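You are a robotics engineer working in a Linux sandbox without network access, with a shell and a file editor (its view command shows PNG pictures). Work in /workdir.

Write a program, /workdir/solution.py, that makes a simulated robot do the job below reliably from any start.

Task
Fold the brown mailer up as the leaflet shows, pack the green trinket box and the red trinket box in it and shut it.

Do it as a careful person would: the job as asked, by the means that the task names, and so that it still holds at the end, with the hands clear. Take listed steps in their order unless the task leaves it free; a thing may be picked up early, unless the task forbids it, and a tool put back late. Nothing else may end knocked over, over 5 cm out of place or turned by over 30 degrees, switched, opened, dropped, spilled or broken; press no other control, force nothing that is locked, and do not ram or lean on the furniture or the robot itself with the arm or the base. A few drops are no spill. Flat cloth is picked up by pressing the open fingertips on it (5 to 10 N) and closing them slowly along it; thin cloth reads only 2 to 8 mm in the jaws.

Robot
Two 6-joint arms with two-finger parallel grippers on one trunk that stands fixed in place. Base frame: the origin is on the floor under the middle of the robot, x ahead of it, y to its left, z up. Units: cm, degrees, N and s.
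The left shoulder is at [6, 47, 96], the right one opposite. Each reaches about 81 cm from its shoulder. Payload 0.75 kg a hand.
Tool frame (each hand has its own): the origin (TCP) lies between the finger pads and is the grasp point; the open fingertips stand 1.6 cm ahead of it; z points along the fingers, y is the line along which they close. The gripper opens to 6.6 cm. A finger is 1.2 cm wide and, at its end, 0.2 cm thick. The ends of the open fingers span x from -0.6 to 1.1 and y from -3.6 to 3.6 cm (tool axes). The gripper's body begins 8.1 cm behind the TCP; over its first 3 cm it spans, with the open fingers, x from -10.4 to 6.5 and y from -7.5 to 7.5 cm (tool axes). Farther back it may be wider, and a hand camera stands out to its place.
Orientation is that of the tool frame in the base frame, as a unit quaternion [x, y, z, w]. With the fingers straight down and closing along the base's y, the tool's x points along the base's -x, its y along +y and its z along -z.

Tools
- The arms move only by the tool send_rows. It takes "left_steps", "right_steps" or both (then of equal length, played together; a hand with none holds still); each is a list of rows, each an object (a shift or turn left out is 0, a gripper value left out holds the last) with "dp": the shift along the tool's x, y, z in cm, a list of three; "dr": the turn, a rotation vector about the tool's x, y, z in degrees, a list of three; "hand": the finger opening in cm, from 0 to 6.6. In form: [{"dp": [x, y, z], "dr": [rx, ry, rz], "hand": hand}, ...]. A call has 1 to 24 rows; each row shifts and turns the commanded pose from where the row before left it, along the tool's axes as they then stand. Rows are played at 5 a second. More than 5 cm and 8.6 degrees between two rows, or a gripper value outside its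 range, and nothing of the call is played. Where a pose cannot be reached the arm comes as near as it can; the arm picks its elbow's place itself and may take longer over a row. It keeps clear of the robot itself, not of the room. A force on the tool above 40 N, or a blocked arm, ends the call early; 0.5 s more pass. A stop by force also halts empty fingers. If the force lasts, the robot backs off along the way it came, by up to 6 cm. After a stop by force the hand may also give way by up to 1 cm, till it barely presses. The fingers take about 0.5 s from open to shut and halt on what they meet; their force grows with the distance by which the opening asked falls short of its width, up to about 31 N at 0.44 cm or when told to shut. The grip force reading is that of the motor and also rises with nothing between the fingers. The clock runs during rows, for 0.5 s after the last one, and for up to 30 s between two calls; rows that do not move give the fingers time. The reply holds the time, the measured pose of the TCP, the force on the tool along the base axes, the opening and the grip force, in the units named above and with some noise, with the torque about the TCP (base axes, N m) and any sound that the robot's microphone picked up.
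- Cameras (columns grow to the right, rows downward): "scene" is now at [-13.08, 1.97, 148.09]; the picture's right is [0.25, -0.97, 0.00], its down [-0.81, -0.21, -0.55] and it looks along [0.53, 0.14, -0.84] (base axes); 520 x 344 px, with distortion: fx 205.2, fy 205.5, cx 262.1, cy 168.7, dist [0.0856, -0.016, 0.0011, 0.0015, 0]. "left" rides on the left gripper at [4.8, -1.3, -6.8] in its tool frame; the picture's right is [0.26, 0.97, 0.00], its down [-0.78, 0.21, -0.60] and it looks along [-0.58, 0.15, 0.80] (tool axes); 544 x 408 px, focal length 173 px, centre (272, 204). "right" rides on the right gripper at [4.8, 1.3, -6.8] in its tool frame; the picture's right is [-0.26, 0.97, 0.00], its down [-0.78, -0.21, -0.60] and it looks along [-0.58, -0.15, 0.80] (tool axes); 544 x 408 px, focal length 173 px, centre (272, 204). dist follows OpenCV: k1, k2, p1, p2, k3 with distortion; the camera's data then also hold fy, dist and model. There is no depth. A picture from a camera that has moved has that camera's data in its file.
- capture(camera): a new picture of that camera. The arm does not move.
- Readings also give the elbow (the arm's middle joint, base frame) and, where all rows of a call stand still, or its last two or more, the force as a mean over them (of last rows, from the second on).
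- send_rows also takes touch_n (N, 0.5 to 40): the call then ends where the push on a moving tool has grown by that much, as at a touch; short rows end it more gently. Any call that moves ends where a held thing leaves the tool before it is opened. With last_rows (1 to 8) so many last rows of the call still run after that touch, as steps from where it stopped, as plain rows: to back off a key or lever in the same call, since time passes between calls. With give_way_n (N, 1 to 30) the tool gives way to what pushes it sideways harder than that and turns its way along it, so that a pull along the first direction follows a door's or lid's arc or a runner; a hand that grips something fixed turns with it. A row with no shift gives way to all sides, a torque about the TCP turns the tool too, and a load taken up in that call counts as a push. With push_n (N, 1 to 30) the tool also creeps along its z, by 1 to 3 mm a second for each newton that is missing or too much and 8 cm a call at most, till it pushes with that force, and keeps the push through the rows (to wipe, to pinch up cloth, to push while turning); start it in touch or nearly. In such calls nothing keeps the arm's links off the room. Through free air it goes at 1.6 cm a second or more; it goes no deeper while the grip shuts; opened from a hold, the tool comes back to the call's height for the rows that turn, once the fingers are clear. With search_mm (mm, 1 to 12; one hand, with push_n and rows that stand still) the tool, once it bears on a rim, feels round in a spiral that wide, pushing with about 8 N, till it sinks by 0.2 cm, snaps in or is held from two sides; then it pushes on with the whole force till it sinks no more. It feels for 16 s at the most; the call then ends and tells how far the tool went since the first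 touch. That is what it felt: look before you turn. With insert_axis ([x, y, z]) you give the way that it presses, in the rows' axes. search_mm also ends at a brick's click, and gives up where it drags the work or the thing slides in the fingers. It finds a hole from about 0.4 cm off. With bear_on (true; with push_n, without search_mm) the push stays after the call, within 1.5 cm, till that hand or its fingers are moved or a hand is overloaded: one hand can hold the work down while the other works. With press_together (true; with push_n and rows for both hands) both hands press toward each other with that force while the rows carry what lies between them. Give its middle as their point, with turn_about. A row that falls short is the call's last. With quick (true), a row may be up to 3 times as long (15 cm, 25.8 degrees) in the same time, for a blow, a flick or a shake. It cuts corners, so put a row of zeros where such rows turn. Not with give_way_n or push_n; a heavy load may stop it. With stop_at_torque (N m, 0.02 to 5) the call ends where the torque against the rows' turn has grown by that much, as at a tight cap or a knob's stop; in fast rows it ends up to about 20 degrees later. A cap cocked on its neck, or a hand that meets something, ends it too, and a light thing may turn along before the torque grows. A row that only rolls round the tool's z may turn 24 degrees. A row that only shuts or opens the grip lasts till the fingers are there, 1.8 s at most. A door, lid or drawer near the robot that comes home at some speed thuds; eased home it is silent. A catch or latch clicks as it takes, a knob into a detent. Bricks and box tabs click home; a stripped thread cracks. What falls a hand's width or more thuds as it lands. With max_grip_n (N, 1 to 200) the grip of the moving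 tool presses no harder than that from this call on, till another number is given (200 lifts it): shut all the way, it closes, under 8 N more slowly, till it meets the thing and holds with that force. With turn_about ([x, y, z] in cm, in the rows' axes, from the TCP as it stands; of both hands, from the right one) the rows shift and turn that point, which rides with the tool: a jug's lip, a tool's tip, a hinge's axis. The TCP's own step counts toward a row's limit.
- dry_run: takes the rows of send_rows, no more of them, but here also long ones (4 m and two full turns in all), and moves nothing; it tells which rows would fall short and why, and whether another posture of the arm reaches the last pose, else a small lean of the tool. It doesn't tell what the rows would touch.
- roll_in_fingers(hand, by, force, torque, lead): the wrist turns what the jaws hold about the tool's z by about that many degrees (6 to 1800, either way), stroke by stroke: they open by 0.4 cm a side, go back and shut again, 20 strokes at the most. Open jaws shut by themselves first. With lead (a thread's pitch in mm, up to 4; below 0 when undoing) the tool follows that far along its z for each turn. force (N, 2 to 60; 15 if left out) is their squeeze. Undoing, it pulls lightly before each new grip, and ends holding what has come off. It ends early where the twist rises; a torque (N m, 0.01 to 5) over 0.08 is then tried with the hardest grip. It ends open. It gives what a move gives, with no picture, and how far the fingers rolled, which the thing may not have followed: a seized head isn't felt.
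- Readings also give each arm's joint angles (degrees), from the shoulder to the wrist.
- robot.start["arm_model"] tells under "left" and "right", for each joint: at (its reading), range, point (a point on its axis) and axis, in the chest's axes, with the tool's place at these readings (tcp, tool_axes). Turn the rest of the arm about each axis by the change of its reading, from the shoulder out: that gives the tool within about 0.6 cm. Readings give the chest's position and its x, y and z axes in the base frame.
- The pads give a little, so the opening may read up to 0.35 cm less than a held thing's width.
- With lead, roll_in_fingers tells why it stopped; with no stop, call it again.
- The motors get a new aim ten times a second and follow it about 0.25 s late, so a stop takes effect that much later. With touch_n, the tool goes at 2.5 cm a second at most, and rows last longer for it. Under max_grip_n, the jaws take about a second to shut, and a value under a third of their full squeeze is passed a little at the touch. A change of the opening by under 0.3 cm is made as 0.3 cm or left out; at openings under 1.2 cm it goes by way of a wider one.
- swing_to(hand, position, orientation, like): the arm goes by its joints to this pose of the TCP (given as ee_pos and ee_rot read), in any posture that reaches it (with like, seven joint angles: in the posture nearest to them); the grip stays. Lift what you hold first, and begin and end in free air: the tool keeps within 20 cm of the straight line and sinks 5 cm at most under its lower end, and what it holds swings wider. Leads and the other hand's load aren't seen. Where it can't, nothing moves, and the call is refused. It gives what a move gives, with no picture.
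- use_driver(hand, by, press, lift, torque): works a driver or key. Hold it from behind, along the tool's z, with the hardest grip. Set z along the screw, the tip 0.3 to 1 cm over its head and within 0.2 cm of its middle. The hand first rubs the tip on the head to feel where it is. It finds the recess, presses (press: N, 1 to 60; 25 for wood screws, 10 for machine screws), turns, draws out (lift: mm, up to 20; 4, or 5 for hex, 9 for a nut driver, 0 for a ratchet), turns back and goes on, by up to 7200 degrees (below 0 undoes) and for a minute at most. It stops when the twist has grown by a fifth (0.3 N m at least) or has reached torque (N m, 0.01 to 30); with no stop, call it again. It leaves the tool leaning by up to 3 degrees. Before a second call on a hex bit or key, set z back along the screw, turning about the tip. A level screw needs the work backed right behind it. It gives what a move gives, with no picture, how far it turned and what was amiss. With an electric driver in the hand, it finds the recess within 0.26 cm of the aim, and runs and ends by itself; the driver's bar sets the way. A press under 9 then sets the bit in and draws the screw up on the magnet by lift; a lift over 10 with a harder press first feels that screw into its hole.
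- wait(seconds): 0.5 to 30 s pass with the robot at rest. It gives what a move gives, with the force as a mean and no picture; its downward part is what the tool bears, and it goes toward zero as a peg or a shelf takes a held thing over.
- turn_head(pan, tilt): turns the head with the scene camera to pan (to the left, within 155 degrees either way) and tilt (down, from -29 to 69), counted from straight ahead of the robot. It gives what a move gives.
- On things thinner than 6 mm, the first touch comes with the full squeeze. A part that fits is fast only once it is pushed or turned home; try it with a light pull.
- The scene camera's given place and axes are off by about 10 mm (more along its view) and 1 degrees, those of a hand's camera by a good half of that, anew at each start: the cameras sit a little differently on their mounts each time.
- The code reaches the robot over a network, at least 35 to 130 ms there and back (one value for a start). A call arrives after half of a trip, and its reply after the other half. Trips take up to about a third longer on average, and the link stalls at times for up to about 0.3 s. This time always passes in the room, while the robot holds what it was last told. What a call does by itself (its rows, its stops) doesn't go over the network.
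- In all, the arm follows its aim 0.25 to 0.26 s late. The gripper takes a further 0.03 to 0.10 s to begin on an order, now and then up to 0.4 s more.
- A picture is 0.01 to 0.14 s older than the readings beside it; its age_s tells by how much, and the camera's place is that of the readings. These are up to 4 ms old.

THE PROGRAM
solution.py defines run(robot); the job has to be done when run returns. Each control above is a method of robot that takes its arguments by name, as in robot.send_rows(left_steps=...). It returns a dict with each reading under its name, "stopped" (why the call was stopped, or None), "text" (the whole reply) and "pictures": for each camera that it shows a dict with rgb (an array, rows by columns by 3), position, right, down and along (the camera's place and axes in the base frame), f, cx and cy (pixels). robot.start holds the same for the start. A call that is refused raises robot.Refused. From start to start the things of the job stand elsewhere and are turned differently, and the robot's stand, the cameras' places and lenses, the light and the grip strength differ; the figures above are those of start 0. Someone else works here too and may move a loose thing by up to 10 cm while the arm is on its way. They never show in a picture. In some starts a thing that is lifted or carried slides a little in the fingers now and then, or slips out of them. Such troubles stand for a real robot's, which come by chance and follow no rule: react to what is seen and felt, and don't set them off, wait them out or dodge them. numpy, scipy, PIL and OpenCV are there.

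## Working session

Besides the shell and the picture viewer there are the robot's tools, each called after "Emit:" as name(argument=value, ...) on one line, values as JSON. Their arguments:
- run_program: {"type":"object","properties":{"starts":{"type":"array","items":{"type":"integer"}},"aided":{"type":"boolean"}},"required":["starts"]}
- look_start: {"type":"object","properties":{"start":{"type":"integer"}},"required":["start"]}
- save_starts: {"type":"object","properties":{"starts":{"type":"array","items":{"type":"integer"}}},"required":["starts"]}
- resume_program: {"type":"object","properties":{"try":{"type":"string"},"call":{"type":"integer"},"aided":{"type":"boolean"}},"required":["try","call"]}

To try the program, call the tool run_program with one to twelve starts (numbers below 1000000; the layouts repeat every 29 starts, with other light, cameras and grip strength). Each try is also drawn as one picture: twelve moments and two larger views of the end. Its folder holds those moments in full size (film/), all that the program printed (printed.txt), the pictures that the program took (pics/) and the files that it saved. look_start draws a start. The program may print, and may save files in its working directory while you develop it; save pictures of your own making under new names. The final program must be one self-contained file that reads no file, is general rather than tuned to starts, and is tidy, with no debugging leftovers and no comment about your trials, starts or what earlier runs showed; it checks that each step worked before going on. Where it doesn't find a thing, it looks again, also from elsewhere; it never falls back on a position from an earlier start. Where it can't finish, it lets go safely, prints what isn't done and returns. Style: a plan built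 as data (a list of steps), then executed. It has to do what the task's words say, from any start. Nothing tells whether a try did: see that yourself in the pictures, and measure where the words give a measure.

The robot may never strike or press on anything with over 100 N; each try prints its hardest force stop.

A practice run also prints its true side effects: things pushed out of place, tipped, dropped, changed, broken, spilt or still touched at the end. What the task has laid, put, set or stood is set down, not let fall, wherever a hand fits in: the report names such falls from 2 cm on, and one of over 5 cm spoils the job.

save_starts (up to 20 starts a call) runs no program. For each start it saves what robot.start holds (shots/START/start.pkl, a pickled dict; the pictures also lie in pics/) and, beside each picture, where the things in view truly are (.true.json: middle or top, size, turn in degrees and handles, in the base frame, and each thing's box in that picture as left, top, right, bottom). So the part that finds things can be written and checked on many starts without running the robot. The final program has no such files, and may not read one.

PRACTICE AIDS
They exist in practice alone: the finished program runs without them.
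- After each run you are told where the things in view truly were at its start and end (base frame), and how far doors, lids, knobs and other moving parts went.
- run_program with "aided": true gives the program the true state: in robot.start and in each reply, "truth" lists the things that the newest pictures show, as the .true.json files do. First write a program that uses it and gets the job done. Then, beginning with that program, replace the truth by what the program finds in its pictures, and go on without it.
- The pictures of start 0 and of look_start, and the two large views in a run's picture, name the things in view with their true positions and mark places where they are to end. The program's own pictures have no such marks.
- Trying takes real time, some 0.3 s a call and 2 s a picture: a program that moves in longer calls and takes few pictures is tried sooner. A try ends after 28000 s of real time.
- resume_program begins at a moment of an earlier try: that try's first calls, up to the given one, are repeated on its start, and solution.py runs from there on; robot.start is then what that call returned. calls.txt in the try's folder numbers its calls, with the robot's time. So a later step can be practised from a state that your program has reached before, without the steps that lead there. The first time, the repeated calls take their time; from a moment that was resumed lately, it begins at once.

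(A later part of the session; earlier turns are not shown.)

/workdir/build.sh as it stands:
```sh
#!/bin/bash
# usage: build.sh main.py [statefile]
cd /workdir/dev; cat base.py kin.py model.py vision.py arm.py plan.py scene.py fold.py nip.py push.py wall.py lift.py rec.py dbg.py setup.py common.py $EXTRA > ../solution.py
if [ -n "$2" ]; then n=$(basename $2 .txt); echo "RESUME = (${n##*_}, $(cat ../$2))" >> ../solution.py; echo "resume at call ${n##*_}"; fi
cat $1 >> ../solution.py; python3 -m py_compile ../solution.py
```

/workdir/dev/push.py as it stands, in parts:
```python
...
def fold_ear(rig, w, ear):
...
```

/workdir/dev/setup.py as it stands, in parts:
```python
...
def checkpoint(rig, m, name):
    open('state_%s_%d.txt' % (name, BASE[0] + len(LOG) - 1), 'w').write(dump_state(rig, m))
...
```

```bash
cd /workdir && cat dev/fold.py dev/push.py dev/wall.py dev/lift.py
```

```text
TOP = TABLE_Z + THICK
def lowest(R, opening):
    """The fingers' lowest point, from between the fingertips."""
    P = finger_points(opening) @ R.T; return P[P[:, 2].argmin()]
def hold_options(a, m, cloud, spots, panel='floor'):
    def make(p, R):
        p = p - lowest(R, 0)[2] * UP
        return [Mark(p + 2.5 * UP - 0.5 * R[:, 2], R, 0, m), Mark(p, R, 0, cloud, ('floor', panel, 'table'))]
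    for cost, x, y in spots:
        p = m.at(panel, x, y, THICK / 2)
        for lean, R in attitudes((0, 14, 28, 42), 45):
            e = reach_cost(a, p, R)
            if e < 3: yield cost + (lean / 45) ** 2 + e, a, lambda p=p, R=R: make(p, R), e
def wall_holds(a, m, cloud, spots):
    """The jaws take the front wall from above and press it down."""
    up = m.copy(F=max(m['F'], 88))
    def make(x, R): return [Mark(m.at('F', x, -9.0) - 4 * R[:, 2], R, 2.6, m), Mark(m.at('F', x, -9.0), R, 2.6, m, ('F',)), Mark(up.at('F', x, -9.0), R, 0.3, cloud, ('F',))]
    for cost, x in spots:
        for side in (0, 15, -15, 30, -30, 42, -42):
            for out in (0, 10):
                for flip in (1, -1): yield cost + (side / 40) ** 2 + out / 30, a, lambda x=x, R=m.R @ rot([out, 0, 0]) @ rot([0, side, 0]) @ frame(-UP, y=[0, flip, 0]): make(x, R)
def holds_for(m, floor=(), wall=()):
    def options(b, marks):
        cloud = joined([k.m for k in marks]); return list(hold_options(b, m, cloud, floor)) + list(wall_holds(b, m, cloud, wall))
    return options
def plan_pair(rig, world, options, holders, what='', count=4):
    """A stroke for one hand and a place where the other one holds the mailer down meanwhile."""
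    best, holds, options = None, {}, list(options)
    strokes = [x for arm in rig.arms for x in best_strokes(world, [o for o in options if o[1] is arm], count=count, limit=8)]
    for cost, a, marks, gap in sorted(strokes, key=lambda x: x[0]):
        if best and cost + 0.2 > best[0]: break
        if a not in holds: holds[a] = holders(rig.other(a), marks)
        hold = best_strokes(world, holds[a], sweep(a, [(a.solve(k.p, k.R), k.opening) for k in marks]), limit=best[0] - cost if best else 6)
        if hold: best = cost + hold[0][0], a, marks, hold[0][2], gap, hold[0][3]
    if best is None: raise Trouble('no room for both hands to ' + what)
    QUIET or log('plan', what, best[1].h, 'cost %.2f gaps %.2f %.2f' % (best[0], *best[4:]), 'z', best[2][1].R[:, 2] @ world.m.R, 'x', best[2][1].R[:, 0] @ world.m.R, 'hold', (best[3][-1].p - world.m.pos) @ world.m.R, best[3][-1].R[:, 2] @ world.m.R)
    return (*best[1:4], best[0])
def go_to(rig, world, a, mark, tol=0.12):
    travel(rig, world, a, a.solve(mark.p, mark.R), mark.opening); rig.settle(a, tol)
def bear_down(rig, a, force):
    load = force
    for _ in range(3):
        rig.press(a, -load * UP)
        if abs(a.force[2] - force) < 3: break
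        load = min(force + 10, load + 0.8 * (force - a.force[2]))
def hold_down(rig, world, a, marks, force):
    go_to(rig, world, a, marks[0], 0.2); p, R = marks[-1].p, marks[-1].R
    if len(marks) == 2:
        rig.move(a, [(p + 0.7 * UP, R)], speed=0.8); rig.move(a, [(p, R, None, -6 * UP)], speed=0.4); bear_down(rig, a, force)
    else:
        rig.move(a, [marks[1]], speed=1.2); rig.settle(a); rig.grip(a, 0, max_grip_n=200); rig.move(a, [(p, R, None, -6 * UP)], speed=0.4); bear_down(rig, a, force)
def let_go(rig, a, marks):
    if len(marks) == 2: rig.move(a, [(marks[1].p + 0.2 * UP, marks[1].R), marks[0]], speed=1.0)
    else:
        rig.move(a, [(marks[1].p, marks[1].R)], speed=0.8); rig.grip(a, marks[1].opening); rig.move(a, [marks[0]], speed=1.2)

def hook_axes(d, forward, side, flip):
    """Tool axes for a finger whose inner face pushes along d."""
    e = np.cross(UP, d); return rot(side * d) @ rot(-forward * e) @ frame(-UP, y=d * flip)
def hook_point(R, d, opening):
    """The lowest point on the inner edge of that finger's tip, from between the fingertips."""
    y = -np.sign(R[:, 1] @ d) * opening / 2; P = np.array([[x, y, 0.1] for x in (-0.5, 0.5)]) @ R.T
    return np.r_[P.mean(0)[:2], lowest(R, opening)[2]]
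WORLD = []; QUIET = []

CREASE = {'F': 1.13, 'B': 1.13, 'L': 1.0, 'T': 0.94, 'e': 0.33, 'o': 0.79, 't': 0.75, 'i': 0.75, 'w': 0.7}
def set_by(angle): return max(0.0, 0.58 * (angle - 13))
def moment(name, angle, rest):
    """What it takes (N cm) to bend a crease to that angle from where it rests."""
    return CREASE[name[-1]] * max(0.0, angle - max(rest, set_by(angle) if angle > 13 else -90))
def bearing(s, panel, x, y, R, opening=0.0, finger=0):
    """Where the hand is when a finger bears on the panel's outer face at (x, y), and the way it pushes."""
    A, t = (v[IDX[panel]] for v in s.frames()[:2]); p = A @ [x, y, 0] + t - R[:, 1] * finger * opening / 2
    P = finger_points(round(opening, 1)); P = (p + P[P[:, 1] * finger >= 0] @ R.T - t) @ A
    u = np.clip((P[:, :2] + [21, 13]) * 20, 0, 839).astype(int); on = LABELS[u[:, 1], u[:, 0]] == IDX[panel]
    return p - A[:, 2] * (P[on, 2].max(initial=0) + THICK / 2), A[:, 2]
def braced(b, load): return [(b.goal, None, np.r_[-0.6 * load[:2], b.load[2]])]
def brace(rig, b, load): rig.play({b: braced(b, load)})
def follow(rig, a, marks, each=1, speed=0.8, most=10.0, extra=None, holder=None, **options):
    """Go through the marks; where the hand lags, it pushes harder, by up to most newtons. The holder leans against the push."""
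    extra = np.zeros(3) if extra is None else extra; a.planted = False
    for i in range(0, len(marks), each):
        part = marks[i:i + each]; steps = []
        for k in part:
            start = steps[-1] if steps else (*a.pose(a.goal), a.opening, wrench(a.load)); n = math.ceil(abs(k.opening - start[2]) / 0.6 - 0.3) if k.opening is not None else 0
            load = wrench(k.load) + wrench(extra); turn = rv(k.R @ start[1].T)
            steps += [(start[0] + (k.p - start[0]) * t, rot(turn * t) @ start[1], start[2] + (k.opening - start[2]) * t, start[3] + (load - start[3]) * t) for t in np.arange(1, n) / max(n, 1)]
            steps.append((k.p, k.R, k.opening, load))
        plans = {a: rig.rows(a, steps, speed)}
        if holder: plans[holder] = [braced(holder, load)[0] for _, _, load in plans[a]]
        rig.play(plans, **options); trace(rig, a, 'follow x[%s]' % fmt(extra @ WORLD[0].m.R, 0), True)
        J = jacobian(a.h, a.q)[:3] * 180 / math.pi; soft = J @ (J.T / np.degrees(STIFF)[:, None]) / 100
        extra = extra + 0.6 * np.linalg.solve(soft + 0.05 * np.eye(3), part[-1].p - a.pose()[0]); extra *= min(1, most / (np.linalg.norm(extra) + 1e-9))
    return extra
def withdraw(rig, a, *shifts, opening=None):
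    p, R = a.pose(); a.goal = a.q.copy(); rig.move(a, [(p, R, opening)] + [(p + s, R) for s in shifts], speed=1.5)

def carry(rig, w, pos, yaw):
    """Slide the mailer to another place by its front wall."""
    m = w.m; turn = yaw - m.yaw; shapes = [Mailer(m.pos + (np.r_[pos, m.pos[2]] - m.pos) * t, Rz(turn * t) @ m.R, m.ang) for t in np.linspace(0, 1, 5)]
    def make(x, side, flip):
        A = lambda s: s.frames()[0][IDX['F']]; R = lambda s: A(s) @ rot([0, 0, side]) @ frame([0, 1, 0], y=[0, 0, flip]); at = lambda s: s.at('F', x, -9.0)
        return [Mark(at(m) - 4.5 * R(m)[:, 2], R(m), 3.0, m)] + [Mark(at(s), R(s), 3.0, s, ('F',)) for s in shapes]
    a, marks = choose(w, [(abs(x) / 10 + (side / 30) ** 2, a, lambda x=x, side=side, flip=flip: make(x, side, flip))
                          for a in rig.arms for x in (-2.4, 2.4, -5, 5) for side in (0, 20, -20, 35, -35) for flip in (1, -1)], 'carry'); make_room(rig, w, a, marks)
    go_to(rig, w, a, marks[0]); rig.move(a, [marks[1]], speed=1.2); rig.settle(a); rig.grip(a, 0, max_grip_n=200); trace(rig, a, 'grip')
    rig.move(a, [(k.p + 0.15 * UP, k.R) for k in marks[2:]], speed=1.2, turn=3); rig.move(a, [(marks[-1].p, marks[-1].R)]); rig.settle(a); rig.grip(a, 3.0)
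    rig.move(a, [(marks[-1].p - 5 * marks[-1].R[:, 2], marks[-1].R)], speed=1.5); look(rig, w, a)

def ear_options(rig, m, ear):
    """One finger takes an ear round to its wall, the other one backs the wall, and the jaws press the crease."""
    sx = -1 if ear[0] == 'l' else 1; wall = PANELS[ear][0]; sy = -1 if wall == 'F' else 1; rest = m[ear]
    A = m.frames()[0][IDX[wall]]; n = A[:, 2]; face = m.at(wall, 0, sy * 8.6, -THICK / 2)
    def make(R, high):
        finger = np.sign(R[:, 1] @ n); marks = []
        for t in np.r_[np.linspace(rest, 95, math.ceil((95 - rest) / 20) + 1), 115, 135]:
            s = m.copy(**{ear: t}); p, push = bearing(s, ear, sx * 11.5, sy * high, R, 0.0, finger)
            o = np.clip((p - face) @ n + (2.0 if t < 100 else 0.3), 0.5, 6.5); p = p - R[:, 1] * finger * o / 2
            marks.append(Mark(p, R, o, s, (ear, wall), wrench(push * moment(ear, t, rest) / 3.5, R[:, 1] * finger * o / 2)))
        first = marks[0]; away = m.frames()[0][IDX[ear]][:, 2]; shut = m.at(wall, sx * 4.9, sy * high, THICK)
        return [Mark(first.p - away - 4 * R[:, 2], R, first.opening, m), Mark(first.p - away, R, first.opening, m)] + marks + [Mark(shut, R, 0.6, m.copy(**{ear: 176}), (ear, wall))]
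    for a in rig.arms:
        for side in (0, 12, -12, 24, -24, 36, -36) if wall == 'F' else (54, 58, 62, 66, 70):
            for high in (8.5,) if wall == 'F' else (8.4, 9.0):
                for flip in (1, -1): yield (side / 30) ** 2 * (wall == 'F'), a, lambda R=A @ rot([0, 0, -sx * sy * side]) @ frame([0, -sy, 0], y=[0, 0, flip]), high=high: make(R, high)
def plan_ear(rig, w, ear):
    m = w.m; sx = -1 if ear[0] == 'l' else 1; far = 'lbe' if sx > 0 else 'rbe'
    if ear[1] == 'b': return plan_pair(rig, w, ear_options(rig, m.copy(B=92, **{far: 90}), ear), lambda b, marks: list(back_options(b, m, far, (0, 12, 24))), 'fold ' + ear)
    return plan_pair(rig, w, ear_options(rig, m, ear), holds_for(m, [(0.5 + 0.08 * x, -sx * x, y) for x in (2, 5) for y in (-2, 1)], [(0.1 * x, -sx * x) for x in (2.2, 4.2, 6)]), 'fold ' + ear)
def fold_ear(rig, w, ear):
    a, marks, hold, _ = plan_ear(rig, w, ear); b = rig.other(a); make_room(rig, w, b, hold); by_ear = len(hold) > 3
    if by_ear: take_back(rig, w, b, hold); truth_update(rig, w)
    else: hold_down(rig, w, b, hold, 20)
    trace(rig, b, 'hold'); go_to(rig, w, a, marks[0]); rig.move(a, [marks[1]], speed=1.5); follow(rig, a, marks[2:], most=6, max_grip_n=200); rig.grip(a, 0); trace(rig, a, 'pinch', True)
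    follow(rig, a, [Mark(k.p, k.R, k.opening, k.m) for k in marks[-2:-6:-1]], each=4); withdraw(rig, a, -5 * marks[0].R[:, 2])
    if by_ear: truth_update(rig, w); stand_by(rig, w, a); leave_back(rig, w, b, hold)
    else: let_go(rig, b, hold)
    look(rig, w, a)

def curled(m, side, outer, rolled): return m.copy(**{side + 'o': outer, side + 't': rolled / 2, side + 'i': rolled / 2})
def side_force(m, s, side, point):
    """The force at a point of the inner wall that holds the side flap in the shape s."""
    _, _, axes, pivots = s.frames(); names = [side + n for n in 'oti']; arms = np.array([np.cross(axes[IDX[n]], point - pivots[IDX[n]]) for n in names])
    need = np.array([moment(n, s[n], m[n]) for n in names]); return np.linalg.solve(arms.T @ arms + 1.0 * np.eye(3), arms.T @ need)
def back_options(a, m, ear, leans=(0,)):
    """The jaws take a back ear as a handle, swing the back wall up by it and press the ear down on the floor."""
    sx = -1 if ear[0] == 'l' else 1; rest = m['B']; angles = np.linspace(rest, 92, math.ceil((92 - rest) / 13) + 1); touch = (ear, 'floor', ear[0] + 'o', ear[0] + 'fe', 'table')
    def make(first, last, out, flip):
        marks = []
        for t in angles:
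            s = m.copy(B=t, **{ear: 90}); p = s.at(ear, sx * 12.3, 7.3); _, y, z = (p - s.at('B', 0, 5.65)) @ m.R; need = moment('B', t, rest)
            lean = last + (first - last) * (92 - t) / 92; R = m.R @ rot([0, sx * out * ramp(t, 40, 92), 0]) @ rot([lean, 0, 0]) @ frame(-UP, y=[flip, 0, 0])
            push = np.clip((need + 18 * y) / z, 0, 8); down = 18 if push or t > 91 else need / -y
            marks.append(Mark(p, R, 0.3, s, touch, m.R @ [0, -push, -down]))
        k = marks[0]; at = m.at(ear, sx * 12.3, 7.3)
        return [Mark(at - 3.5 * k.R[:, 2], k.R, 3.5, m), Mark(at, k.R, 3.5, m, touch)] + marks
    for first in (-30, -15):
        for last in (10, 20, 30, 40):
            for out in leans:
                for flip in (1, -1): yield ((last - 20) / 30) ** 2 + 0.01 * (first + 30) + (out / 20) ** 2, a, lambda x=(first, last, out, flip): make(*x)
def take_back(rig, w, a, marks):
    go_to(rig, w, a, marks[0]); rig.move(a, [marks[1]], speed=1.2); rig.settle(a); rig.grip(a, 0, max_grip_n=200); trace(rig, a, 'grip', True)
    for k in marks[2:]: k.opening = None
    follow(rig, a, marks[2:], most=6); rig.press(a, a.load)
def leave_back(rig, w, a, marks):
    back = [k for k in marks[2:] if k.m['B'] > 42][::-1]; rig.move(a, [(k.p, k.R, None, k.load * ramp(k.m['B'], 45, 100)) for k in back[1:]], speed=1.2)
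    withdraw(rig, a, opening=3.0); rig.grip(a, 3.0); withdraw(rig, a, -4 * a.pose()[1][:, 2])
def raise_back(rig, w):
    a, marks = choose(w, [o for a in rig.arms for ear in ('lbe', 'rbe') for o in back_options(a, w.m, ear)], 'raise B'); make_room(rig, w, a, marks)
    take_back(rig, w, a, marks); leave_back(rig, w, a, marks); look(rig, w, a)

def roll_options(rig, m, side):
    """One fingertip rolls the inner wall over the ears while the other finger backs the outer wall."""
    sx = -1 if side == 'l' else 1; d = -sx * m.R[:, 0]; inner = side + 'i'; touch = (side + 'o', side + 't', inner); o0, u0 = m[side + 'o'], m[side + 't'] + m[inner]
    def make(out, forward, y, flip):
        marks = []
        for outer, rolled, lean in ((o0, u0, 1), (0.6 * o0 + 28, 0.6 * u0 + 22, 1), (70, 55, 1), (80, 70, 1), (86, 86, 1), (88, 102, 1), (89, 118, 1), (90, 135, 0.8), (90, 152, 0.5), (90, 168, 0.2), (90, 180, 0)):
            lean *= out; s = curled(m, side, outer, max(rolled, u0)); R = m.R @ rot([0, sx * lean, 0]) @ rot([forward, 0, 0]) @ frame(-UP, y=[flip, 0, 0]); finger = np.sign(R[:, 1] @ d)
            p = bearing(s, inner, sx * 17.9, y, R, 0.0, finger)[0]; back = s.at(side + 'o', sx * 12.5, 0, -THICK / 2)
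            o = 5.5 if rolled < 80 else min(6.5, ((p - back) @ d + 0.6 * ramp(rolled, 135, 80)) / cosd(lean)); off = R[:, 1] * finger * o / 2
            marks.append(Mark(p - off, R, o, s, touch, wrench(side_force(m, s, side, p) * ramp(rolled, 180, 135) + -6 * UP * ramp(rolled, 135, 180) * 0, off)))
        k = marks[0]; away = m.frames()[0][IDX[inner]][:, 2] * [1, 1, 0] + 0.3 * d
        return [Mark(k.p - away - 3.5 * k.R[:, 2], k.R, k.opening, m), Mark(k.p - away, k.R, k.opening, m)] + marks
    for a in rig.arms:
        for out in (12, 20):
            for forward in (0, 8, 16, 24, 32):
                for y in (0.0, -1.5):
                    for flip in (1, -1): yield (forward / 28) ** 2 - 0.1 * y + (20 - out) / 25, a, lambda x=(out, forward, y, flip): make(*x)
def plan_roll(rig, w, side):
    m = w.m; far = 'l' if side == 'r' else 'r'; sx = -1 if side == 'l' else 1
    if m['B'] > 75: return plan_pair(rig, w, roll_options(rig, m, side), holds_for(m, [(0.1 * (6 - x), -sx * x, y) for x in (2, 4) for y in (-2, 1)], [(0.1 * x, -sx * x) for x in (2.2, 4.5)]), 'roll ' + side)
    up = m.copy(B=92, **{far + 'be': 90})
    return plan_pair(rig, w, roll_options(rig, up, side), lambda b, marks: list(back_options(b, m, far + 'be', (0, 12, 24))), 'roll ' + side)
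def roll_side(rig, w, side):
    a, marks, hold, _ = plan_roll(rig, w, side); b = rig.other(a); by_ear = len(hold) > 3; make_room(rig, w, b, hold)
    if by_ear: take_back(rig, w, b, hold); truth_update(rig, w)
    else: hold_down(rig, w, b, hold, 18)
    trace(rig, b, 'hold'); go_to(rig, w, a, marks[0]); rig.move(a, [marks[1]], speed=1.5); checkpoint(rig, w.m, 'held')
    follow(rig, a, marks[2:], each=1, most=8, max_grip_n=200); rig.grip(a, 0); trace(rig, a, 'pinch', True); rig.view(a, tag='t'); log(rig.last['text'][-300:])
    withdraw(rig, a, opening=3.0); rig.grip(a, 3.0); trace(rig, a, 'open', True); withdraw(rig, a, -6.5 * a.pose()[1][:, 2]); checkpoint(rig, w.m, 'rolled')
    if by_ear: withdraw(rig, b, opening=2.5); rig.grip(b, 2.5); withdraw(rig, b, -6 * b.pose()[1][:, 2])
    else: let_go(rig, b, hold)
    look(rig, w, a)

EDGES = {'F': (5.65, 5.32, (-2.6, 2.6, -5.0), 10), 'be': (8.0, 5.35, (7.9,), 5), 'i': (14.3, 5.27, (0.0,), 5)}
def inward(m, name): return m.R[:, 1] if name == 'F' else m.R[:, 0] * (1 if name[0] == 'l' else -1)
def bending_force(m, s, names, point):
    """The force at a point that holds these creases in the shape s."""
    _, _, axes, pivots = s.frames(); arms = np.array([np.cross(axes[IDX[n]], point - pivots[IDX[n]]) for n in names])
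    need = np.array([moment(n, s[n], m[n]) for n in names]); return np.linalg.solve(arms.T @ arms + 1.0 * np.eye(3), arms.T @ need)
def lift_options(rig, m, name, top):
    """The inner face of a finger takes a flap by its edge and carries it round to the angle top."""
    crease, reach, spots, squeeze = EDGES[name if name == 'F' else name[1:]]; sx = -1 if name[0] == 'l' else 1; side = name[0]
    d = inward(m, name); spot = lambda r, y: (y, -crease - r) if name == 'F' else (sx * (crease + r), y); flat = lying(m, name)
    if name[-1] == 'i':
        hinges = side + 'o', side + 't', name; steps = (2, 3), (5, 7), (9, 12), (14, 18), (20, 25), (27, 31), (35, 37), (46, 44), (58, 50), (70, 56), (82, 62)
        shapes = [curled(m, side, o, max(u, m[name] + m[side + 't'])) for o, u in steps if m[side + 'o'] < o <= (20 if flat else top)]
    else:
        hinges = name,; angles = (5, 11, 18, 27, 38) if flat else [t for t in (20, 30, 42, 55, 70, 85, 100, 115, 130, 143, 155) if t < top - 4] + [top]
        shapes = [m.copy(**{name: t}) for t in angles if t > m[name] + 2]
    def make(R, y):
        finger = -np.sign(R[:, 1] @ d); edge = m.at(name, *spot(reach, y), -THICK / 2); lap = 0 if flat else min(1.3, edge[2] - TABLE_Z - 0.15)
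        grab = lambda s: s.at(name, *spot(reach, y), -THICK / 2) + lap * R[:, 2] / -R[2, 2] + 0.095 * lap * d
        start = grab(m) - 0.5 * d - hook_point(R, d, 6.0 if flat else 3.6); start[2] += (TABLE_Z - edge[2]) * flat; touch = (*hinges, 'table')
        marks = [Mark(start - 0.3 * d - 2.5 * R[:, 2], R, 6.0 if flat else 3.6, m), Mark(start, R, 6.0 if flat else 3.6, m, touch)]; off = hook_point(R, d, 3.6)
        for s in shapes:
            slope = sum(s[n] for n in hinges); radius = reach - lap - (1.7 - lap) * ramp(slope, 75, 115); along = unit(s.at(name, *spot(0, y)) - s.at(name, *spot(1, y)))
            p = bearing(s, name, *spot(radius, y), R, 3.6, finger)[0] if slope > 68 else grab(s) - off
            force = bending_force(m, s, hinges, s.at(name, *spot(reach if slope < 68 else radius, y)))
            marks.append(Mark(p, R, 3.6, s, touch, wrench(force + along * max(0, squeeze - force @ d) * (1 if flat else ramp(slope, 70, 10)), off)))
        return marks
    for k, y in enumerate(spots):
        for a in rig.arms:
            for lean in (0, 5, -5, 10, -10) if flat else (0, 10, -10, 20, -20):
                for flip in (1, -1): yield 0.2 * k + (lean / (8 if flat else 20)) ** 2, a, lambda R=hook_axes(d, 5.5 if flat else 12, lean, flip), y=y: make(R, y)
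def lying(m, name):
    crease, reach = EDGES[name if name == 'F' else name[1:]][:2]
    return m.at(name, *((3, -crease - reach) if name == 'F' else ((crease + reach) * (-1 if name[0] == 'l' else 1), 7.9 * (name[-1] == 'e'))))[2] < TABLE_Z + 0.85
def plan_lift(rig, w, name, top):
    m = w.m; sx = -1 if name[0] == 'l' else 1
    if name == 'F': holds = holds_for(m, [(0.05 * abs(x - 3) + 0.1 * abs(y), x, y) for x in (1, 4, 6.5) for y in (-1, 1.5)])
    elif name[-1] == 'e': holds = holds_for(m, [(0.05 * x + 0.1 * (8 - y), -sx * x, y) for x in (1, 4, 6.5) for y in (8, 4)])
    else: holds = holds_for(m, [(0.1 * (x + 3), -sx * x, y) for x in (-1, 1, 3) for y in (-1.5, 0.5)], [(0.6 + 0.1 * x, -sx * x) for x in (2.2, 4)])
    return plan_pair(rig, w, lift_options(rig, m, name, top), holds, 'lift ' + name)
def pry(rig, a, b, marks, d, squeeze):
    """The gripper's own force limit keeps the finger against the card's edge while the arm lifts it."""
    k = marks[1]; rig.move(a, [(k.p + 0.6 * UP, k.R)], speed=1.0); rig.settle(a); rig.move(a, [(k.p, k.R, None, -UP)], speed=0.3); trace(rig, a, 'land')
    rise = min(0.2, (a.pose()[0] - k.p) @ UP) * UP; rig.press(a, 0 * UP, 0, max_grip_n=1.5); brace(rig, b, squeeze * d)
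    rig.press(a, squeeze * d, 0, max_grip_n=squeeze / 2); trace(rig, a, 'squeeze'); shift = rise + ((a.pose()[0] - k.p) @ d + 0.7) * d
    for k in marks[2:]:
        if a.opening < 1.6: break
        rig.move(a, [(k.p + shift, k.R, None, k.load)], speed=0.4); trace(rig, a, 'pry', True)
    brace(rig, b, 0 * d); withdraw(rig, a, -0.8 * d, -0.8 * d + 3 * UP, opening=5.0)
def lift(rig, w, name, top):
    m = w.m; a, marks, hold, _ = plan_lift(rig, w, name, top); b = rig.other(a); make_room(rig, w, b, hold); d = inward(m, name)
    hold_down(rig, w, b, hold, 22); trace(rig, b, 'hold'); go_to(rig, w, a, marks[0])
    if lying(m, name): pry(rig, a, b, marks, d, EDGES[name if name == 'F' else name[1:]][3])
    else:
        rig.move(a, [marks[1]], speed=1.0); rig.settle(a); k = marks[1]; first = Mark(k.p + 0.55 * d, k.R, k.opening, m, (), marks[2].load * [1, 1, 0, 0, 0, 0])
        follow(rig, a, [first] + marks[2:], most=5, holder=b)
        back = [k for k in marks[-2:1:-1] if k.m[name[0] + 'o' if name[-1] == 'i' else name] > set_by(top) - 14]
        follow(rig, a, [Mark(k.p, k.R, k.opening, k.m, (), k.load * ramp(-i, 1 - len(back), 1)) for i, k in enumerate(back)], each=9, speed=1.5, holder=b)
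        withdraw(rig, a, -1.0 * d, -1.0 * d + 5 * UP)
    let_go(rig, b, hold); look(rig, w, a)
```

```bash
cd /workdir && cat dev/nip.py dev/rec.py dev/dbg.py dev/setup.py dev/common.py dev/lib.py dev/util.py dev/scene.py; echo ---; cat dev/e15.py dev/e16.py dev/e14.py
```

```text
def toe(R, d, opening):
    """The lowest point of the fingertip that is farther along d, from between the fingertips."""
    y = np.sign(R[:, 1] @ d); P = np.array([[x, y * (opening / 2 + t), 0.1] for x in (-0.55, 0.55) for t in (0, 0.2)]) @ R.T
    return np.r_[P[::2].mean(0)[:2], P[:, 2].min()]
def tilt_of(R, d): return math.degrees(math.atan2(-R[2, 1], R[:, 1] @ d) if R[:, 1] @ d > 0 else math.atan2(R[2, 1], -R[:, 1] @ d))
def on_toe(f, d, R, opening, force=0.0, moment=0.0, hand=None):
    off = toe(R, d, opening); return f - off, R, hand, wrench(-force * UP, off, moment * np.cross(UP, d))
def rock(rig, a, d, tilt, force, moment, keep=None):
    """Tilt the hand about its front fingertip, which stays pressed down. Ends early if the jaws shut to under keep."""
    e = np.cross(UP, d)
    for _ in range(6):
        p, R = a.pose(); left = tilt - tilt_of(R, d)
        if abs(left) < 1.5: break
        step = np.clip(left, -19, 19); n = math.ceil(abs(step) / 4.8); f = p + toe(R, d, a.opening); a.goal = a.q.copy()
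        rig.move(a, [on_toe(f, d, rot(e * step * (i + 1) / n) @ R, a.opening, force, moment) for i in range(n)])
        trace(rig, a, 'rock %.1f' % tilt_of(a.pose()[1], d))
        if keep is not None and a.opening < keep: return False
    return True
def stand(rig, a, f, d, R, opening, force):
    """Set both fingertips down, the front one at f, and share the force between them."""
    e = np.cross(UP, d); p = f - toe(R, d, opening); turn = -0.4
    rig.move(a, [(p + 0.7 * UP, R)], speed=0.8); rig.settle(a)
    for _ in range(5):
        rig.move(a, [(p - 0.1 * UP, rot(turn * e) @ R, None, -force * UP)], speed=0.3); lever = -(a.moment @ e) / force
        trace(rig, a, 'stand %.1f lever %.1f' % (tilt_of(a.pose()[1], d), lever))
        if -0.8 < lever < 2.2: break
        turn += np.clip(0.09 * (0.8 - lever), -0.5, 0.5)
def steepest(opening): return min(55, 45 + 2 * opening)
def jaws(rig, a, d, opening, force, moment, step=0.5, **options):
    """Open or shut the jaws while the front fingertip stays pressed down where it is."""
    p, R = a.pose(); f = p + toe(R, d, a.opening); a.goal = a.q.copy(); n = math.ceil(abs(opening - a.opening) / step + 0.01)
    eased = lambda o: rot(np.cross(UP, d) * min(0, steepest(o) - tilt_of(R, d))) @ R
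    rig.move(a, [on_toe(f, d, eased(o), o, force, moment, o) for o in np.linspace(a.opening, opening, n + 1)[1:]], **options); trace(rig, a, 'jaws', True)

FLAPS = {'F': ((0, 1), 5.65, 5.32, (-2.6, 2.6, -4.5, 4.5)), 'be': ((1, 0), 8.0, 5.35, (7.9,)), 'i': ((1, 0), 14.3, 5.27, (0.0, -0.8, 0.8))}
def nip_options(rig, m, name, behind, ends):
    """Strokes that take a flap by its edge, with the other fingertip behind its crease, and tilt it up."""
    _, crease, reach, spots = FLAPS[name if name == 'F' else name[1:]]; sx = -1 if name[0] == 'l' else 1; rest = m[name]
    d = m.R[:, 1] if name == 'F' else -sx * m.R[:, 0]; e = np.cross(UP, d); opening = min(6.55, reach * cosd(rest) + behind + 0.5 + 0.008 * rest)
    touch = (name, PANELS[name][0], 'floor', name[0] + 'o', 'table')
    def make(f, R):
        at = lambda tilt, o, s, lift=0.0, touch=touch: Mark(f - toe(rot(tilt * e) @ R, d, o) + lift * UP, rot(tilt * e) @ R, o, s, touch)
        marks = [at(0, opening, m, 2.2 + reach * sind(rest), ()), at(0, opening, m), at(28, opening - 0.5, m.copy(**{name: rest + 28})), at(52, opening - 0.5, m.copy(**{name: rest + 52}))]
        return marks + [at(steepest(o), o, m.copy(**{name: angle})) for o, angle in ends]
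    for k, y in enumerate(spots):
        f = m.at('floor', *((y, behind - crease) if name == 'F' else (sx * (crease - behind), y)), THICK / 2)
        for a in rig.arms:
            for side in (0, 8, -8, 16, -16, 24, -24):
                for flip in (1, -1):
                    yield 0.1 * k + (side / 14) ** 2, a, lambda f=f, R=rot(side * d) @ frame(-UP, y=flip * d): make(f, R)
def make_room(rig, w, a, marks):
    """Take the other arm away if it stands in the way of these marks."""
    b = rig.other(a); taken = sweep(a, [(a.solve(k.p, k.R), k.opening) for k in marks])
    if w.room(b, b.q, b.opening, cloud_of(w.m), (), taken) < 3: stand_by(rig, w, b)
def stand_by(rig, w, a):
    p = np.array([31, 46 * -SIGN[a.h] - 6, 103.0]); travel(rig, w, a, a.solve(p, stance(a.h, p, 5, 0, 0)), a.opening)
def choose(w, options, what):
    found = best_strokes(w, list(options), limit=9)
    if not found: raise Trouble('no room to ' + what)
    cost, a, marks, gap = found[0]; choose.cost = cost; QUIET or log('plan', what, a.h, 'cost %.2f gap %.2f' % (cost, gap), 'z', marks[1].R[:, 2] @ w.m.R, 'x', marks[1].R[:, 0] @ w.m.R)
    return a, marks
def nip(rig, w, name, behind, over=False):
    m = w.m; a, marks = choose(w, nip_options(rig, m, name, behind, [(2.5, 125), (1.0, 150)] if over else []), 'nip ' + name); make_room(rig, w, a, marks)
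    d = m.R[:, 1] if name == 'F' else m.R[:, 0] * (1 if name[0] == 'l' else -1); e = np.cross(UP, d); k = marks[1]; R, o = k.R, k.opening; f = k.p + toe(R, d, o); flat = m[name] < 12
    M = CREASE[name[-1]] * 25; go_to(rig, w, a, marks[0])
    if flat: R = rot(-2.5 * e) @ R; stand(rig, a, f, d, R, o, 18)
    else:
        rig.move(a, [on_toe(f + 0.7 * UP, d, R, o)], speed=1.2); rig.settle(a); rig.move(a, [on_toe(f - 0.1 * UP, d, R, o, 18)], speed=0.3); trace(rig, a, 'land')
    for _ in range(2):
        p, R = a.pose(); f = p + toe(R, d, a.opening); a.goal = a.q.copy(); o = a.opening - 0.6
        load = wrench(-20 * UP, 0.8 * d) if flat else on_toe(f, d, R, o, 20, 0)[3]
        rig.play({a: [(a.solve(*on_toe(f, d, R, a.opening + (o - a.opening) * t)[:2]), 0, load) for t in (0.3, 0.65, 1)]}, max_grip_n=20 if flat else 14); trace(rig, a, 'shut')
        if rig.last[a.h + '_grip_force'] > 11: break
    held = rock(rig, a, d, 55, 18, 0.8 * M, a.opening - 0.6); trace(rig, a, 'top', True)
    if over:
        for o in (4.5, 3.2, 2.0, 1.0, 0.0):
            if o < a.opening: jaws(rig, a, d, o, 24, M, max_grip_n=200)
        trace(rig, a, 'over', True); jaws(rig, a, d, 3.0, 18, 0.5 * M, 0.7)
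    jaws(rig, a, d, 6.6, 12, 0, 0.7); p, R = a.pose(); a.goal = a.q.copy()
    rig.move(a, [(p + 0.1 * UP, R), (p - 2.5 * R[:, 2], R), (p - 3 * R[:, 2] + 4 * UP, R)], speed=1.5); look(rig, w, a)

import pickle
np.set_printoptions(precision=2, suppress=True, linewidth=200)
LOG = []; OUT = []
def log(*a):
    if not OUT: OUT.append(open('out.txt', 'w', buffering=1))
    print(*a, file=OUT[0])
def record(rig, rep, tag):
    LOG.append((tag, {k: v for k, v in rep.items() if k != 'text'}, {a.h: {k: (v.copy() if hasattr(v, 'copy') else v) for k, v in a.__dict__.items()} for a in rig.arms}))
def save_log(): pickle.dump(LOG, open('log.pkl', 'wb'))
SHORT = {'front wall': 'F', 'back wall': 'B', 'lid': 'L', 'tuck flap': 'T'}
for _s in ('left', 'right'):
    for _n, _a in [('front ear', 'fe'), ('back ear', 'be'), ('outer wall', 'o'), ('wall top', 't'), ('inner wall', 'i'), ('lid wing', 'w')]:
        SHORT[_s + ' ' + _n] = _s[0] + _a
def truth_now(): return LOG[-1][1].get('truth', [])
SEEN = {}
def angles(full=False):
    T = {t['name'].replace('brown mailer', '').strip() or 'floor': t for t in truth_now()}
    new = {SHORT[n]: t['now'] for n, t in sorted(T.items()) if n in SHORT and abs(t['now'] - (0 if full else SEEN.get(SHORT[n], 0))) > 1.4}; SEEN.update(new)
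    s = ' '.join('%s=%.0f' % x for x in new.items())
    if 'floor' in T:
        f = T['floor']; x = np.r_[f['centre'][:2], f['yaw'] / 8, f['tilt'] / 8]
        if full or abs(x - SEEN.get('floor', 0)).max() > 0.12: SEEN['floor'] = x; s += ' |%s %.0f' % (fmt(f['centre'][:2]), f['yaw']) + (' t%d' % f['tilt'] if f['tilt'] else '')
    return s
def fmt(v, k=1): return ' '.join('%.*f' % (k, round(x, k) + 0.0) for x in v)
def show(rig, a, m, tag=''):
    p, R = a.pose(); g, G = a.pose(a.goal); o = m.pos * [1, 1, 0] + TABLE_Z * UP
    log('%s %s%d [%s] e[%s] F[%s] o%.1f g%.0f' % (tag, a.h[0], BASE[0] + len(LOG) - 1, fmt((p - o) @ m.R), fmt((p - g) @ m.R * 10, 0), fmt(a.force @ m.R, 0), a.opening, rig.last[a.h + '_grip_force']), angles(), *[v for k, v in rig.last.items() if 'sound' in k or 'hear' in k])
def trace(rig, a, tag='', shoot=False):
    if shoot or TRACE: rig.picture('scene')
    show(rig, a, WORLD[0].m, tag)
TRACE = []

def overlay(v, m, k=2):
    im = cv2.resize(v.rgb, None, fx=k, fy=k, interpolation=cv2.INTER_CUBIC)
    ix, u, n, behind = outline(v, m.frames())
    for p, bh in zip(u, behind): cv2.circle(im, tuple(np.round((p + .5) * k - .5).astype(int).tolist()), 1, (0, 0, 255) if bh else (255, 0, 0), -1)
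    return im
def true_mailer(truth, m=None):
    T = {t['name'].replace('brown mailer', '').strip() or 'floor': t for t in truth}
    m = Mailer([0, 0, 0], np.eye(3)) if m is None else m.copy()
    if 'floor' in T: m.pos = np.r_[T['floor']['centre'][:2], TABLE_Z + THICK / 2]; m.R = Rz(T['floor']['yaw'])
    for n, t in T.items():
        if n in SHORT: m[SHORT[n]] = t['now']
    if 'floor' in T and T['floor']['tilt'] == 0:
        fl = [(np.array(t['centre'][:2]), n) for n, t in T.items() if n in SHORT and not np.any(abs(m.ang[LINEAGE[IDX[SHORT[n]]]]) > 1)]
        if len(fl) > 3:
            CEN = dict(F=(0, -8.3), B=(0, 8.3), L=(0, 16.44), T=(0, 24.2), rfe=(10.46, -8.17), rbe=(10.46, 8.17), ro=(11, 0), rt=(13.98, 0), ri=(16.9, 0), rw=(9.13, 16.55))
            CEN.update({'l' + k[1:]: (-x, y) for k, (x, y) in list(CEN.items()) if k[0] == 'r'})
            A = np.array([complex(*CEN[SHORT[n]]) for p, n in fl] + [0]); B = np.array([complex(*p) for p, n in fl] + [complex(*m.pos[:2])])
            r = ((B - B.mean()) * np.conj(A - A.mean())).sum(); r /= abs(r); c = B.mean() - r * A.mean()
            m.pos[:2] = c.real, c.imag; m.R = Rz(np.degrees(np.angle(r)))
    return m
def leaflet_box(a, b):
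    a, b = np.r_[a, TABLE_Z], np.r_[b, TABLE_Z]; x = unit(b - a); back = np.cross(UP, x); up = back * sind(30) + UP * cosd(30); n = np.cross(x, up)
    return (a + b) / 2 + up * 16 - n * 8, np.column_stack([x, up, n]), np.array([21.5, 16, 8])
def true_things(world):
    T = {t['name']: t for t in truth_now()}
    for n in ('green', 'red'):
        t = T.get(n + ' trinket box')
        if t: world.things[n] = np.array(t['centre']), Rz(t['yaw']), np.array(t['size']) / 2
def fake_rig(run, call=0):
    class Robot: start = pickle.load(open(rundir(run) + '/log.pkl', 'rb'))[call][1]
    return Rig(Robot)
def logged_views(run, tag=None):
    """Hand-camera views of a run, rebuilt offline: (call, view, truth)."""
    out = []
    for i, (t, rep, arms) in enumerate(pickle.load(open(rundir(run) + '/log.pkl', 'rb'))):
        if 'left_ee_pos' in rep or (tag is not None and t != tag): continue
        for h, pic in rep.get('pictures', {}).items():
            if h == 'scene': continue
            a = Arm(h); a.__dict__.update(arms[h]); out.append((i, Rig.view(None, a, pic), rep.get('truth'))); out[-1][1].tag = t
    return out
TRUE0 = []
def truth_update(rig, world, shoot=True):
    """Angles from the truth; the place from how the truth has changed."""
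    if shoot: rig.picture('scene')
    t = true_mailer(truth_now(), TRUE0[-1] if TRUE0 else None); m = world.m.copy(); m.ang = t.ang.copy()
    if TRUE0: m.pos = m.pos + t.pos - TRUE0[-1].pos; m.R = t.R @ TRUE0[-1].R.T @ m.R
    TRUE0.append(t); world.m = m
    return m
def why(w, options, other=None, top=3):
    out = []; fails = {}
    for cost, a, make, *_ in options:
        marks = make(); qs = marks and postures(a, marks)
        if not qs:
            for i, k in enumerate(marks or []):
                q = a.solve(k.p, k.R); bad = 'far' if q is None else ','.join('q%d' % j for j in range(6) if not LIMITS[j, 0] <= q[j] <= LIMITS[j, 1])
                if bad: fails[a.h[0] + str(i) + bad] = fails.get(a.h[0] + str(i) + bad, 0) + 1; break
            continue
        names = ['table'] + (['hand', 'arm'] if other else []) + ['card'] + list(w.things)
        G = [(g, i, n) for i, (k, q) in enumerate(zip(marks, qs)) for n, g in zip(names, w.gaps(a, q, k.opening, cloud_of(k.m), k.touch, other))]
        g, i, n = min(G)
        if n == 'card':
            k = marks[i]; X, own = cloud_of(k.m); f, b = hand_gaps((X - k.p) @ k.R, k.opening); f = np.where([NAMES[j] in k.touch for j in own], 9, f - 0.4); b = b - 0.9
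            n = ('finger-' + NAMES[own[f.argmin()]]) if f.min() < b.min() else 'body-' + NAMES[own[b.argmin()]]
        out.append((-min(g, 0.3) * 10 + cost + max(map(strain, qs)), '%s c%.1f s%.1f gap %.2f mark %d %s z[%s] x[%s]' % (a.h, cost, max(map(strain, qs)), g, i, n, fmt(marks[1].R[:, 2] @ w.m.R), fmt(marks[1].R[:, 0] @ w.m.R))))
    log('  ', len(out), 'reachable;', fails)
    for _, s in sorted(out)[:top]: log('   ', s)

def stance(h, p, lean, swing, spin):
    """Tool axes at p: leaning away from the shoulder, swung to the left of that, and spun about the fingers."""
    d = np.asarray(p) - SH[h]
    return Rz(math.degrees(math.atan2(d[1], d[0]))) @ rot([swing, -lean, 0]) @ np.diag([-1.0, 1, -1]) @ Rz(spin)
def park(rig, a):
    p = np.array([33, 30 * -SIGN[a.h], 104.0]); rig.move(a, [(p, stance(a.h, p, 10, 0, 0))], straight=False)
def setup(rig, m):
    for a in rig.arms[::-1]:
        q = a.q.copy(); p, R = chain(a.h, q)[:2]
        if q[0] < 0: q[5] += 20 - q[0]; q[0] = 20
        else: q = ik(a.h, p + [0, 0, 2], R)
        rig.swing(a, q); log('swing', a.h, a.q - q)
    views = []
    for a in rig.arms:
        park(rig, rig.other(a)); s = SIGN[a.h]; shots = []
        for k, (lean, swing, spin, high) in enumerate(((10, 0, 0, 16), (35, -20, 60, 11), (20, 20, 110, 14), (40, 5, 10, 9), (25, 22, -60, 12), (15, -22, -110, 13))):
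            for extra in range(0, 45, 5):
                R = stance(a.h, m.pos, lean + extra, s * swing, s * spin); C = R @ a.cam_R
                look = unit(C[:, 2] - 0.45 * C[:, 1]); look = unit(look + np.array([0, 0, -1.0]))
                p = m.pos + m.R @ [0, 3, 0] - look * (high + 6) / -look[2] - R @ (a.cam_p - TIP)
                p[2] = max(p[2], TABLE_Z + 9); p[0] = max(p[0], 30); p[:2] -= max(0, p[:2] @ [0.7, 0.7] - 44) * np.array([0.7, 0.7]); q = a.solve(p, R)
                if q is not None and q[1] < 64 and q[4] > 18: break
            else: continue
            rig.move(a, [(p, R, (6.6, 4.0)[k % 2])], straight=False); log('free', a.h, a.q - a.goal, a.side); rig.settle(a, 0.3, 1)
            shots.append((a.opening, rig.view(a, tag='cal')))
        find_mount(a, shots)
        for o, v in shots: v.hidden = finger_mask(a, v, o); v.classify()
        views += [v for o, v in shots]
    m, good = calibrate(rig, m, views); log(good)
    return m
def dump_state(rig, m):
    return repr(({a.h: {k: np.asarray(getattr(a, k)).tolist() for k in ('zero', 'base', 'tip', 'cam_p', 'cam_R', 'sag', 'side', 'load', 'goal')} | {'cmd': [x.tolist() for x in a.cmd]} for a in rig.arms}, m.pos.tolist(), m.R.tolist(), m.ang.tolist()))
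def checkpoint(rig, m, name):
    open('state_%s_%d.txt' % (name, BASE[0] + len(LOG) - 1), 'w').write(dump_state(rig, m))
BASE = [0]
def restore(rig):
    BASE[0], (arms, pos, R, ang) = RESUME
    for a in rig.arms:
        for k, v in arms[a.h].items(): setattr(a, k, tuple(np.array(x) for x in v) if k == 'cmd' else np.array(v))
    return Mailer(pos, R, ang)
def look(rig, w, a=None):
    truth_update(rig, w); log('  =>', angles(True))
    if a: rig.view(a, tag='t')
def begin(robot):
    rig = Rig(robot); m = restore(rig); w = World(m); WORLD.append(w); truth_update(rig, w); true_things(w); w.things['leaflet'] = leaflet_box((36.9, 46.2), (75, 28.5))
    return rig, w
def run(robot):
    try: main(*begin(robot))
    finally: save_log()
def offline(state, run=None):
    class Robot: start = load(4)
    rig = Rig(Robot); global RESUME; RESUME = 0, eval(open('/workdir/runs/' + state).read()); m = restore(rig)
    for a in rig.arms: a.q = a.goal.copy()
    w = World(m); w.things['leaflet'] = leaflet_box((36.9, 46.2), (75, 28.5)); return rig, w
import sys; sys.path.insert(0,'/workdir/dev')
from util import *
for f in ('base','kin','model','vision','arm','plan','scene','fold','nip','push','wall','lift','rec','dbg','setup','common'): exec(compile(open(f'/workdir/dev/{f}.py').read(),f,'exec'))
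OUT.append(sys.stdout)
import pickle,json,numpy as np,cv2
from PIL import Image
def load(s): return pickle.load(open(f'/workdir/shots/{s}/start.pkl','rb'))
def truth(s):
    T={}
    for c in ['scene','left','right']:
        for t in json.load(open(f'/workdir/shots/{s}/pics/000_{c}.true.json'))['things']: T[t['name']]=t
    return T
def proj(p,X):
    X=np.asarray(X,float)-p['position']; x=X@p['right'];y=X@p['down'];z=X@p['along']
    z=np.where(z>1e-3,z,1e-3);x=x/z;y=y/z
    if 'dist' in p:
        k1,k2,p1,p2,k3=p['dist']; r=x*x+y*y; f=1+k1*r+k2*r*r+k3*r**3
        f=np.where(r>4,100,f)
        x,y=x*f+2*p1*x*y+p2*(r+2*x*x),y*f+p1*(r+2*y*y)+2*p2*x*y
    return np.stack([p['cx']+p['f']*x,p['cy']+p.get('fy',p['f'])*y],-1)
def top(p,z,x0,x1,y0,y1,s):
    X,Y=np.meshgrid(np.arange(x1,x0,-1/s),np.arange(y1,y0,-1/s),indexing='ij')
    uv=proj(p,np.stack([X,Y,0*X+z],-1)).astype(np.float32)
    return cv2.remap(p['rgb'],uv[...,0],uv[...,1],cv2.INTER_LINEAR)
import glob
def rundir(n): return glob.glob(f'/workdir/runs/{n[0]:03d}_start{n[1]}' if isinstance(n,tuple) else f'/workdir/runs/{int(n):03d}_*')[0]
def tile(ims,cols,scale=1,out='/workdir/view/a.png'):
    h=max(i.shape[0] for i in ims); w=max(i.shape[1] for i in ims)
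    rows=(len(ims)+cols-1)//cols; W=np.zeros((rows*h,cols*w,3),np.uint8)
    for k,i in enumerate(ims): W[k//cols*h:k//cols*h+i.shape[0],k%cols*w:k%cols*w+i.shape[1]]=i[...,:3]
    if scale!=1: W=cv2.resize(W,None,fx=scale,fy=scale,interpolation=cv2.INTER_CUBIC if scale>1 else cv2.INTER_AREA)
    Image.fromarray(W).save(out)
def rpic(f):
    p={k:(np.array(v) if isinstance(v,list) else v) for k,v in json.load(open(f[:-4]+'.json')).items()}; p['rgb']=np.array(Image.open(f).convert('RGB')); p['name']=f.split('/')[-1][:-4]; return p
def pics(n): return [rpic(f) for f in sorted(glob.glob(rundir(n)+'/pics/*.png'))]
def gam(im,g=0.6): return (255*(im/255.)**g).astype(np.uint8)

def shots(n,tag=None):
    out=[];last=None
    for t,rep,cmd in pickle.load(open(rundir(n)+'/log.pkl','rb')):
        if 'left_ee_pos' in rep: last=rep
        for c,p in rep.get('pictures',{}).items():
            if tag is None or t==tag: out.append(dict(p,cam=c,rep=last,tag=t,truth=rep.get('truth')))
    return out

def head_view(pic):
    v = View(pic, pic['position'], np.column_stack([pic['right'], pic['down'], pic['along']])); v.classify()
    v.info = np.diag(1 / np.repeat([1.2, 1.2], 3) ** 2)
    return v
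def from_above(v, image, centre, yaw, half, cell=0.5, height=TABLE_Z):
    """The image laid out on a level plane, and the place of each of its cells."""
    u = np.arange(-half, half + 0.01, cell); X = np.r_[centre[:2], height] + np.dstack([*np.meshgrid(u, u), 0 * np.add.outer(u, u)]) @ Rz(yaw).T
    uv = v.project(X); seen = v.inside(uv, 0) & ((X - v.eye) @ v.axes[:, 2] > 1)
    return sample(image, uv) * (seen[..., None] if image.ndim == 3 else seen), X
def find_leaflet(v, near):
    """The leaflet's slanting board as a box, from where its white foot meets the green table."""
    lum = v.img.mean(-1); green = v.kind[..., 2]; table = np.percentile(lum[green > 0.8], 75); c = chroma(v.rgb)
    white = ramp(lum / table, 0.95, 1.15) * ramp(c[..., 0], -0.2, -0.1) * ramp(c[..., 1], 0.25, 0.15); best = (0, None, None)
    for yaw in range(-85, -5, 2):
        (G, X), (W, _) = (from_above(v, im.astype(np.float32), near, yaw, 62) for im in (green, white))
        edge = np.roll(np.maximum(G, np.roll(G, 2, 0)), 1, 0) * np.roll(W, -1, 0)
        score = cv2.blur(edge, (84, 1)); d = X - np.r_[near[:2], TABLE_Z]; score *= (np.linalg.norm(d, axis=2) < 48) & (d @ Rz(yaw)[:, 1] > 5)
        k = np.unravel_index(score.argmax(), score.shape)
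        if score[k] > best[0]: best = score[k], X[k], yaw
    if best[0] < 0.35: return None
    x, back, _ = Rz(best[2]).T; up = back * sind(30) + UP * cosd(30); n = np.cross(x, up); log('leaflet', best)
    return best[1] + up * 16 - n * 8, np.column_stack([x, up, n]), np.array([23.0, 16, 8])
---
def main(rig, w):
    carry(rig, w, (34.5, 7.5), -70); checkpoint(rig, w.m, 'carried')
    for ear in ('lbe', 'rbe'):
        for _ in range(2):
            lift(rig, w, ear, 166)
            if w.m[ear] > 70: break
        checkpoint(rig, w.m, ear)
def main(rig, w):
    m = w.m; a, b = rig.left, rig.right; b.planted = True; d = m.R[:, 0]; R = hook_axes(d, 5, 0, np.sign(a.pose()[1][:, 1] @ d)); O = 6.0; off = hook_point(R, d, O)
    edge = m.at('lbe', -13.35, 7.9, -THICK / 2); p = edge - 0.5 * d - off; p[2] = TABLE_Z - off[2]
    def tr(tag): trace(rig, a, tag + ' tip[%s] g%.1f' % (fmt((a.pose()[0] + hook_point(a.pose()[1], d, a.opening) - edge) @ m.R, 2), rig.last['left_grip_force']), True)
    for g, ts in ((2, (5, 10, 15)), (4, (5, 10, 15)), (3, (5, 10, 15, 22, 30, 38, 46))):
        rig.move(a, [(p + 0.6 * UP, R, O)], speed=1.0, max_grip_n=200); rig.settle(a); rig.move(a, [(p, R, None, -1 * UP)], speed=0.3); tr('land')
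        rig.press(a, 0 * UP, 0, max_grip_n=1.5); tr('touch')
        rig.press(a, 2 * g * d, 0, max_grip_n=g); tr('squeeze'); p0 = a.pose()[0]
        for t in ts:
            rig.move(a, [(p0 + 5.35 * sind(t) * UP + 5.35 * (1 - cosd(t)) * d, R, None, 2 * g * d + UP * (moment('e', t, 0) / 5.35 / cosd(t) - 2 * g * math.tan(math.radians(t))))], speed=0.4); tr('up %d' % t)
        rig.take(rig.robot.wait(seconds=3)); tr('wait')
        withdraw(rig, a, -1.0 * d, -1.0 * d + UP, opening=O)
def main(rig, w):
    a, b = rig.left, rig.right; P = np.array([36, 8, 88.0])
    C = frame(unit([0.15, 1, -0.02]), y=UP); eye = P + [0, 0, 9.6] - 22 * C[:, 2]; R = frame(unit([0.15, 1, 0.5]), y=UP) @ b.cam_R.T; p = eye - R @ (b.cam_p - TIP)
    for x in rig.arms: park(rig, x)
    rig.move(b, [(p, R, 6.6)], straight=False); rig.settle(b); y0 = np.cross(UP, C[:, 2])
    for spin, o in ((0, 6.6), (0, 0), (90, 0), (180, 3.0)):
        rig.move(a, [(P, Rz(spin - 90) @ frame(-UP, y=C[:, 2] * [1, 1, 0]), o)], straight=False); rig.settle(a); rig.grip(a, o); rig.view(b, tag='h')
```

View /workdir/start0/pics/000_scene.png

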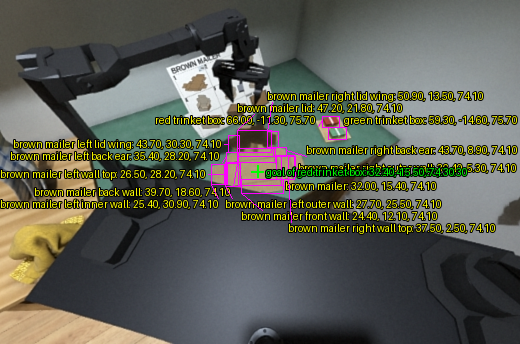

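```bash
cd /workdir && cat > dev/e15.py <<'EOF'
def main(rig, w):
    fold_ear(rig, w, 'rbe'); checkpoint(rig, w.m, 'rbe')
EOF
./build.sh e15.py runs/027_start4/state_lbe_247.txt
```

```text
resume at call 247
```

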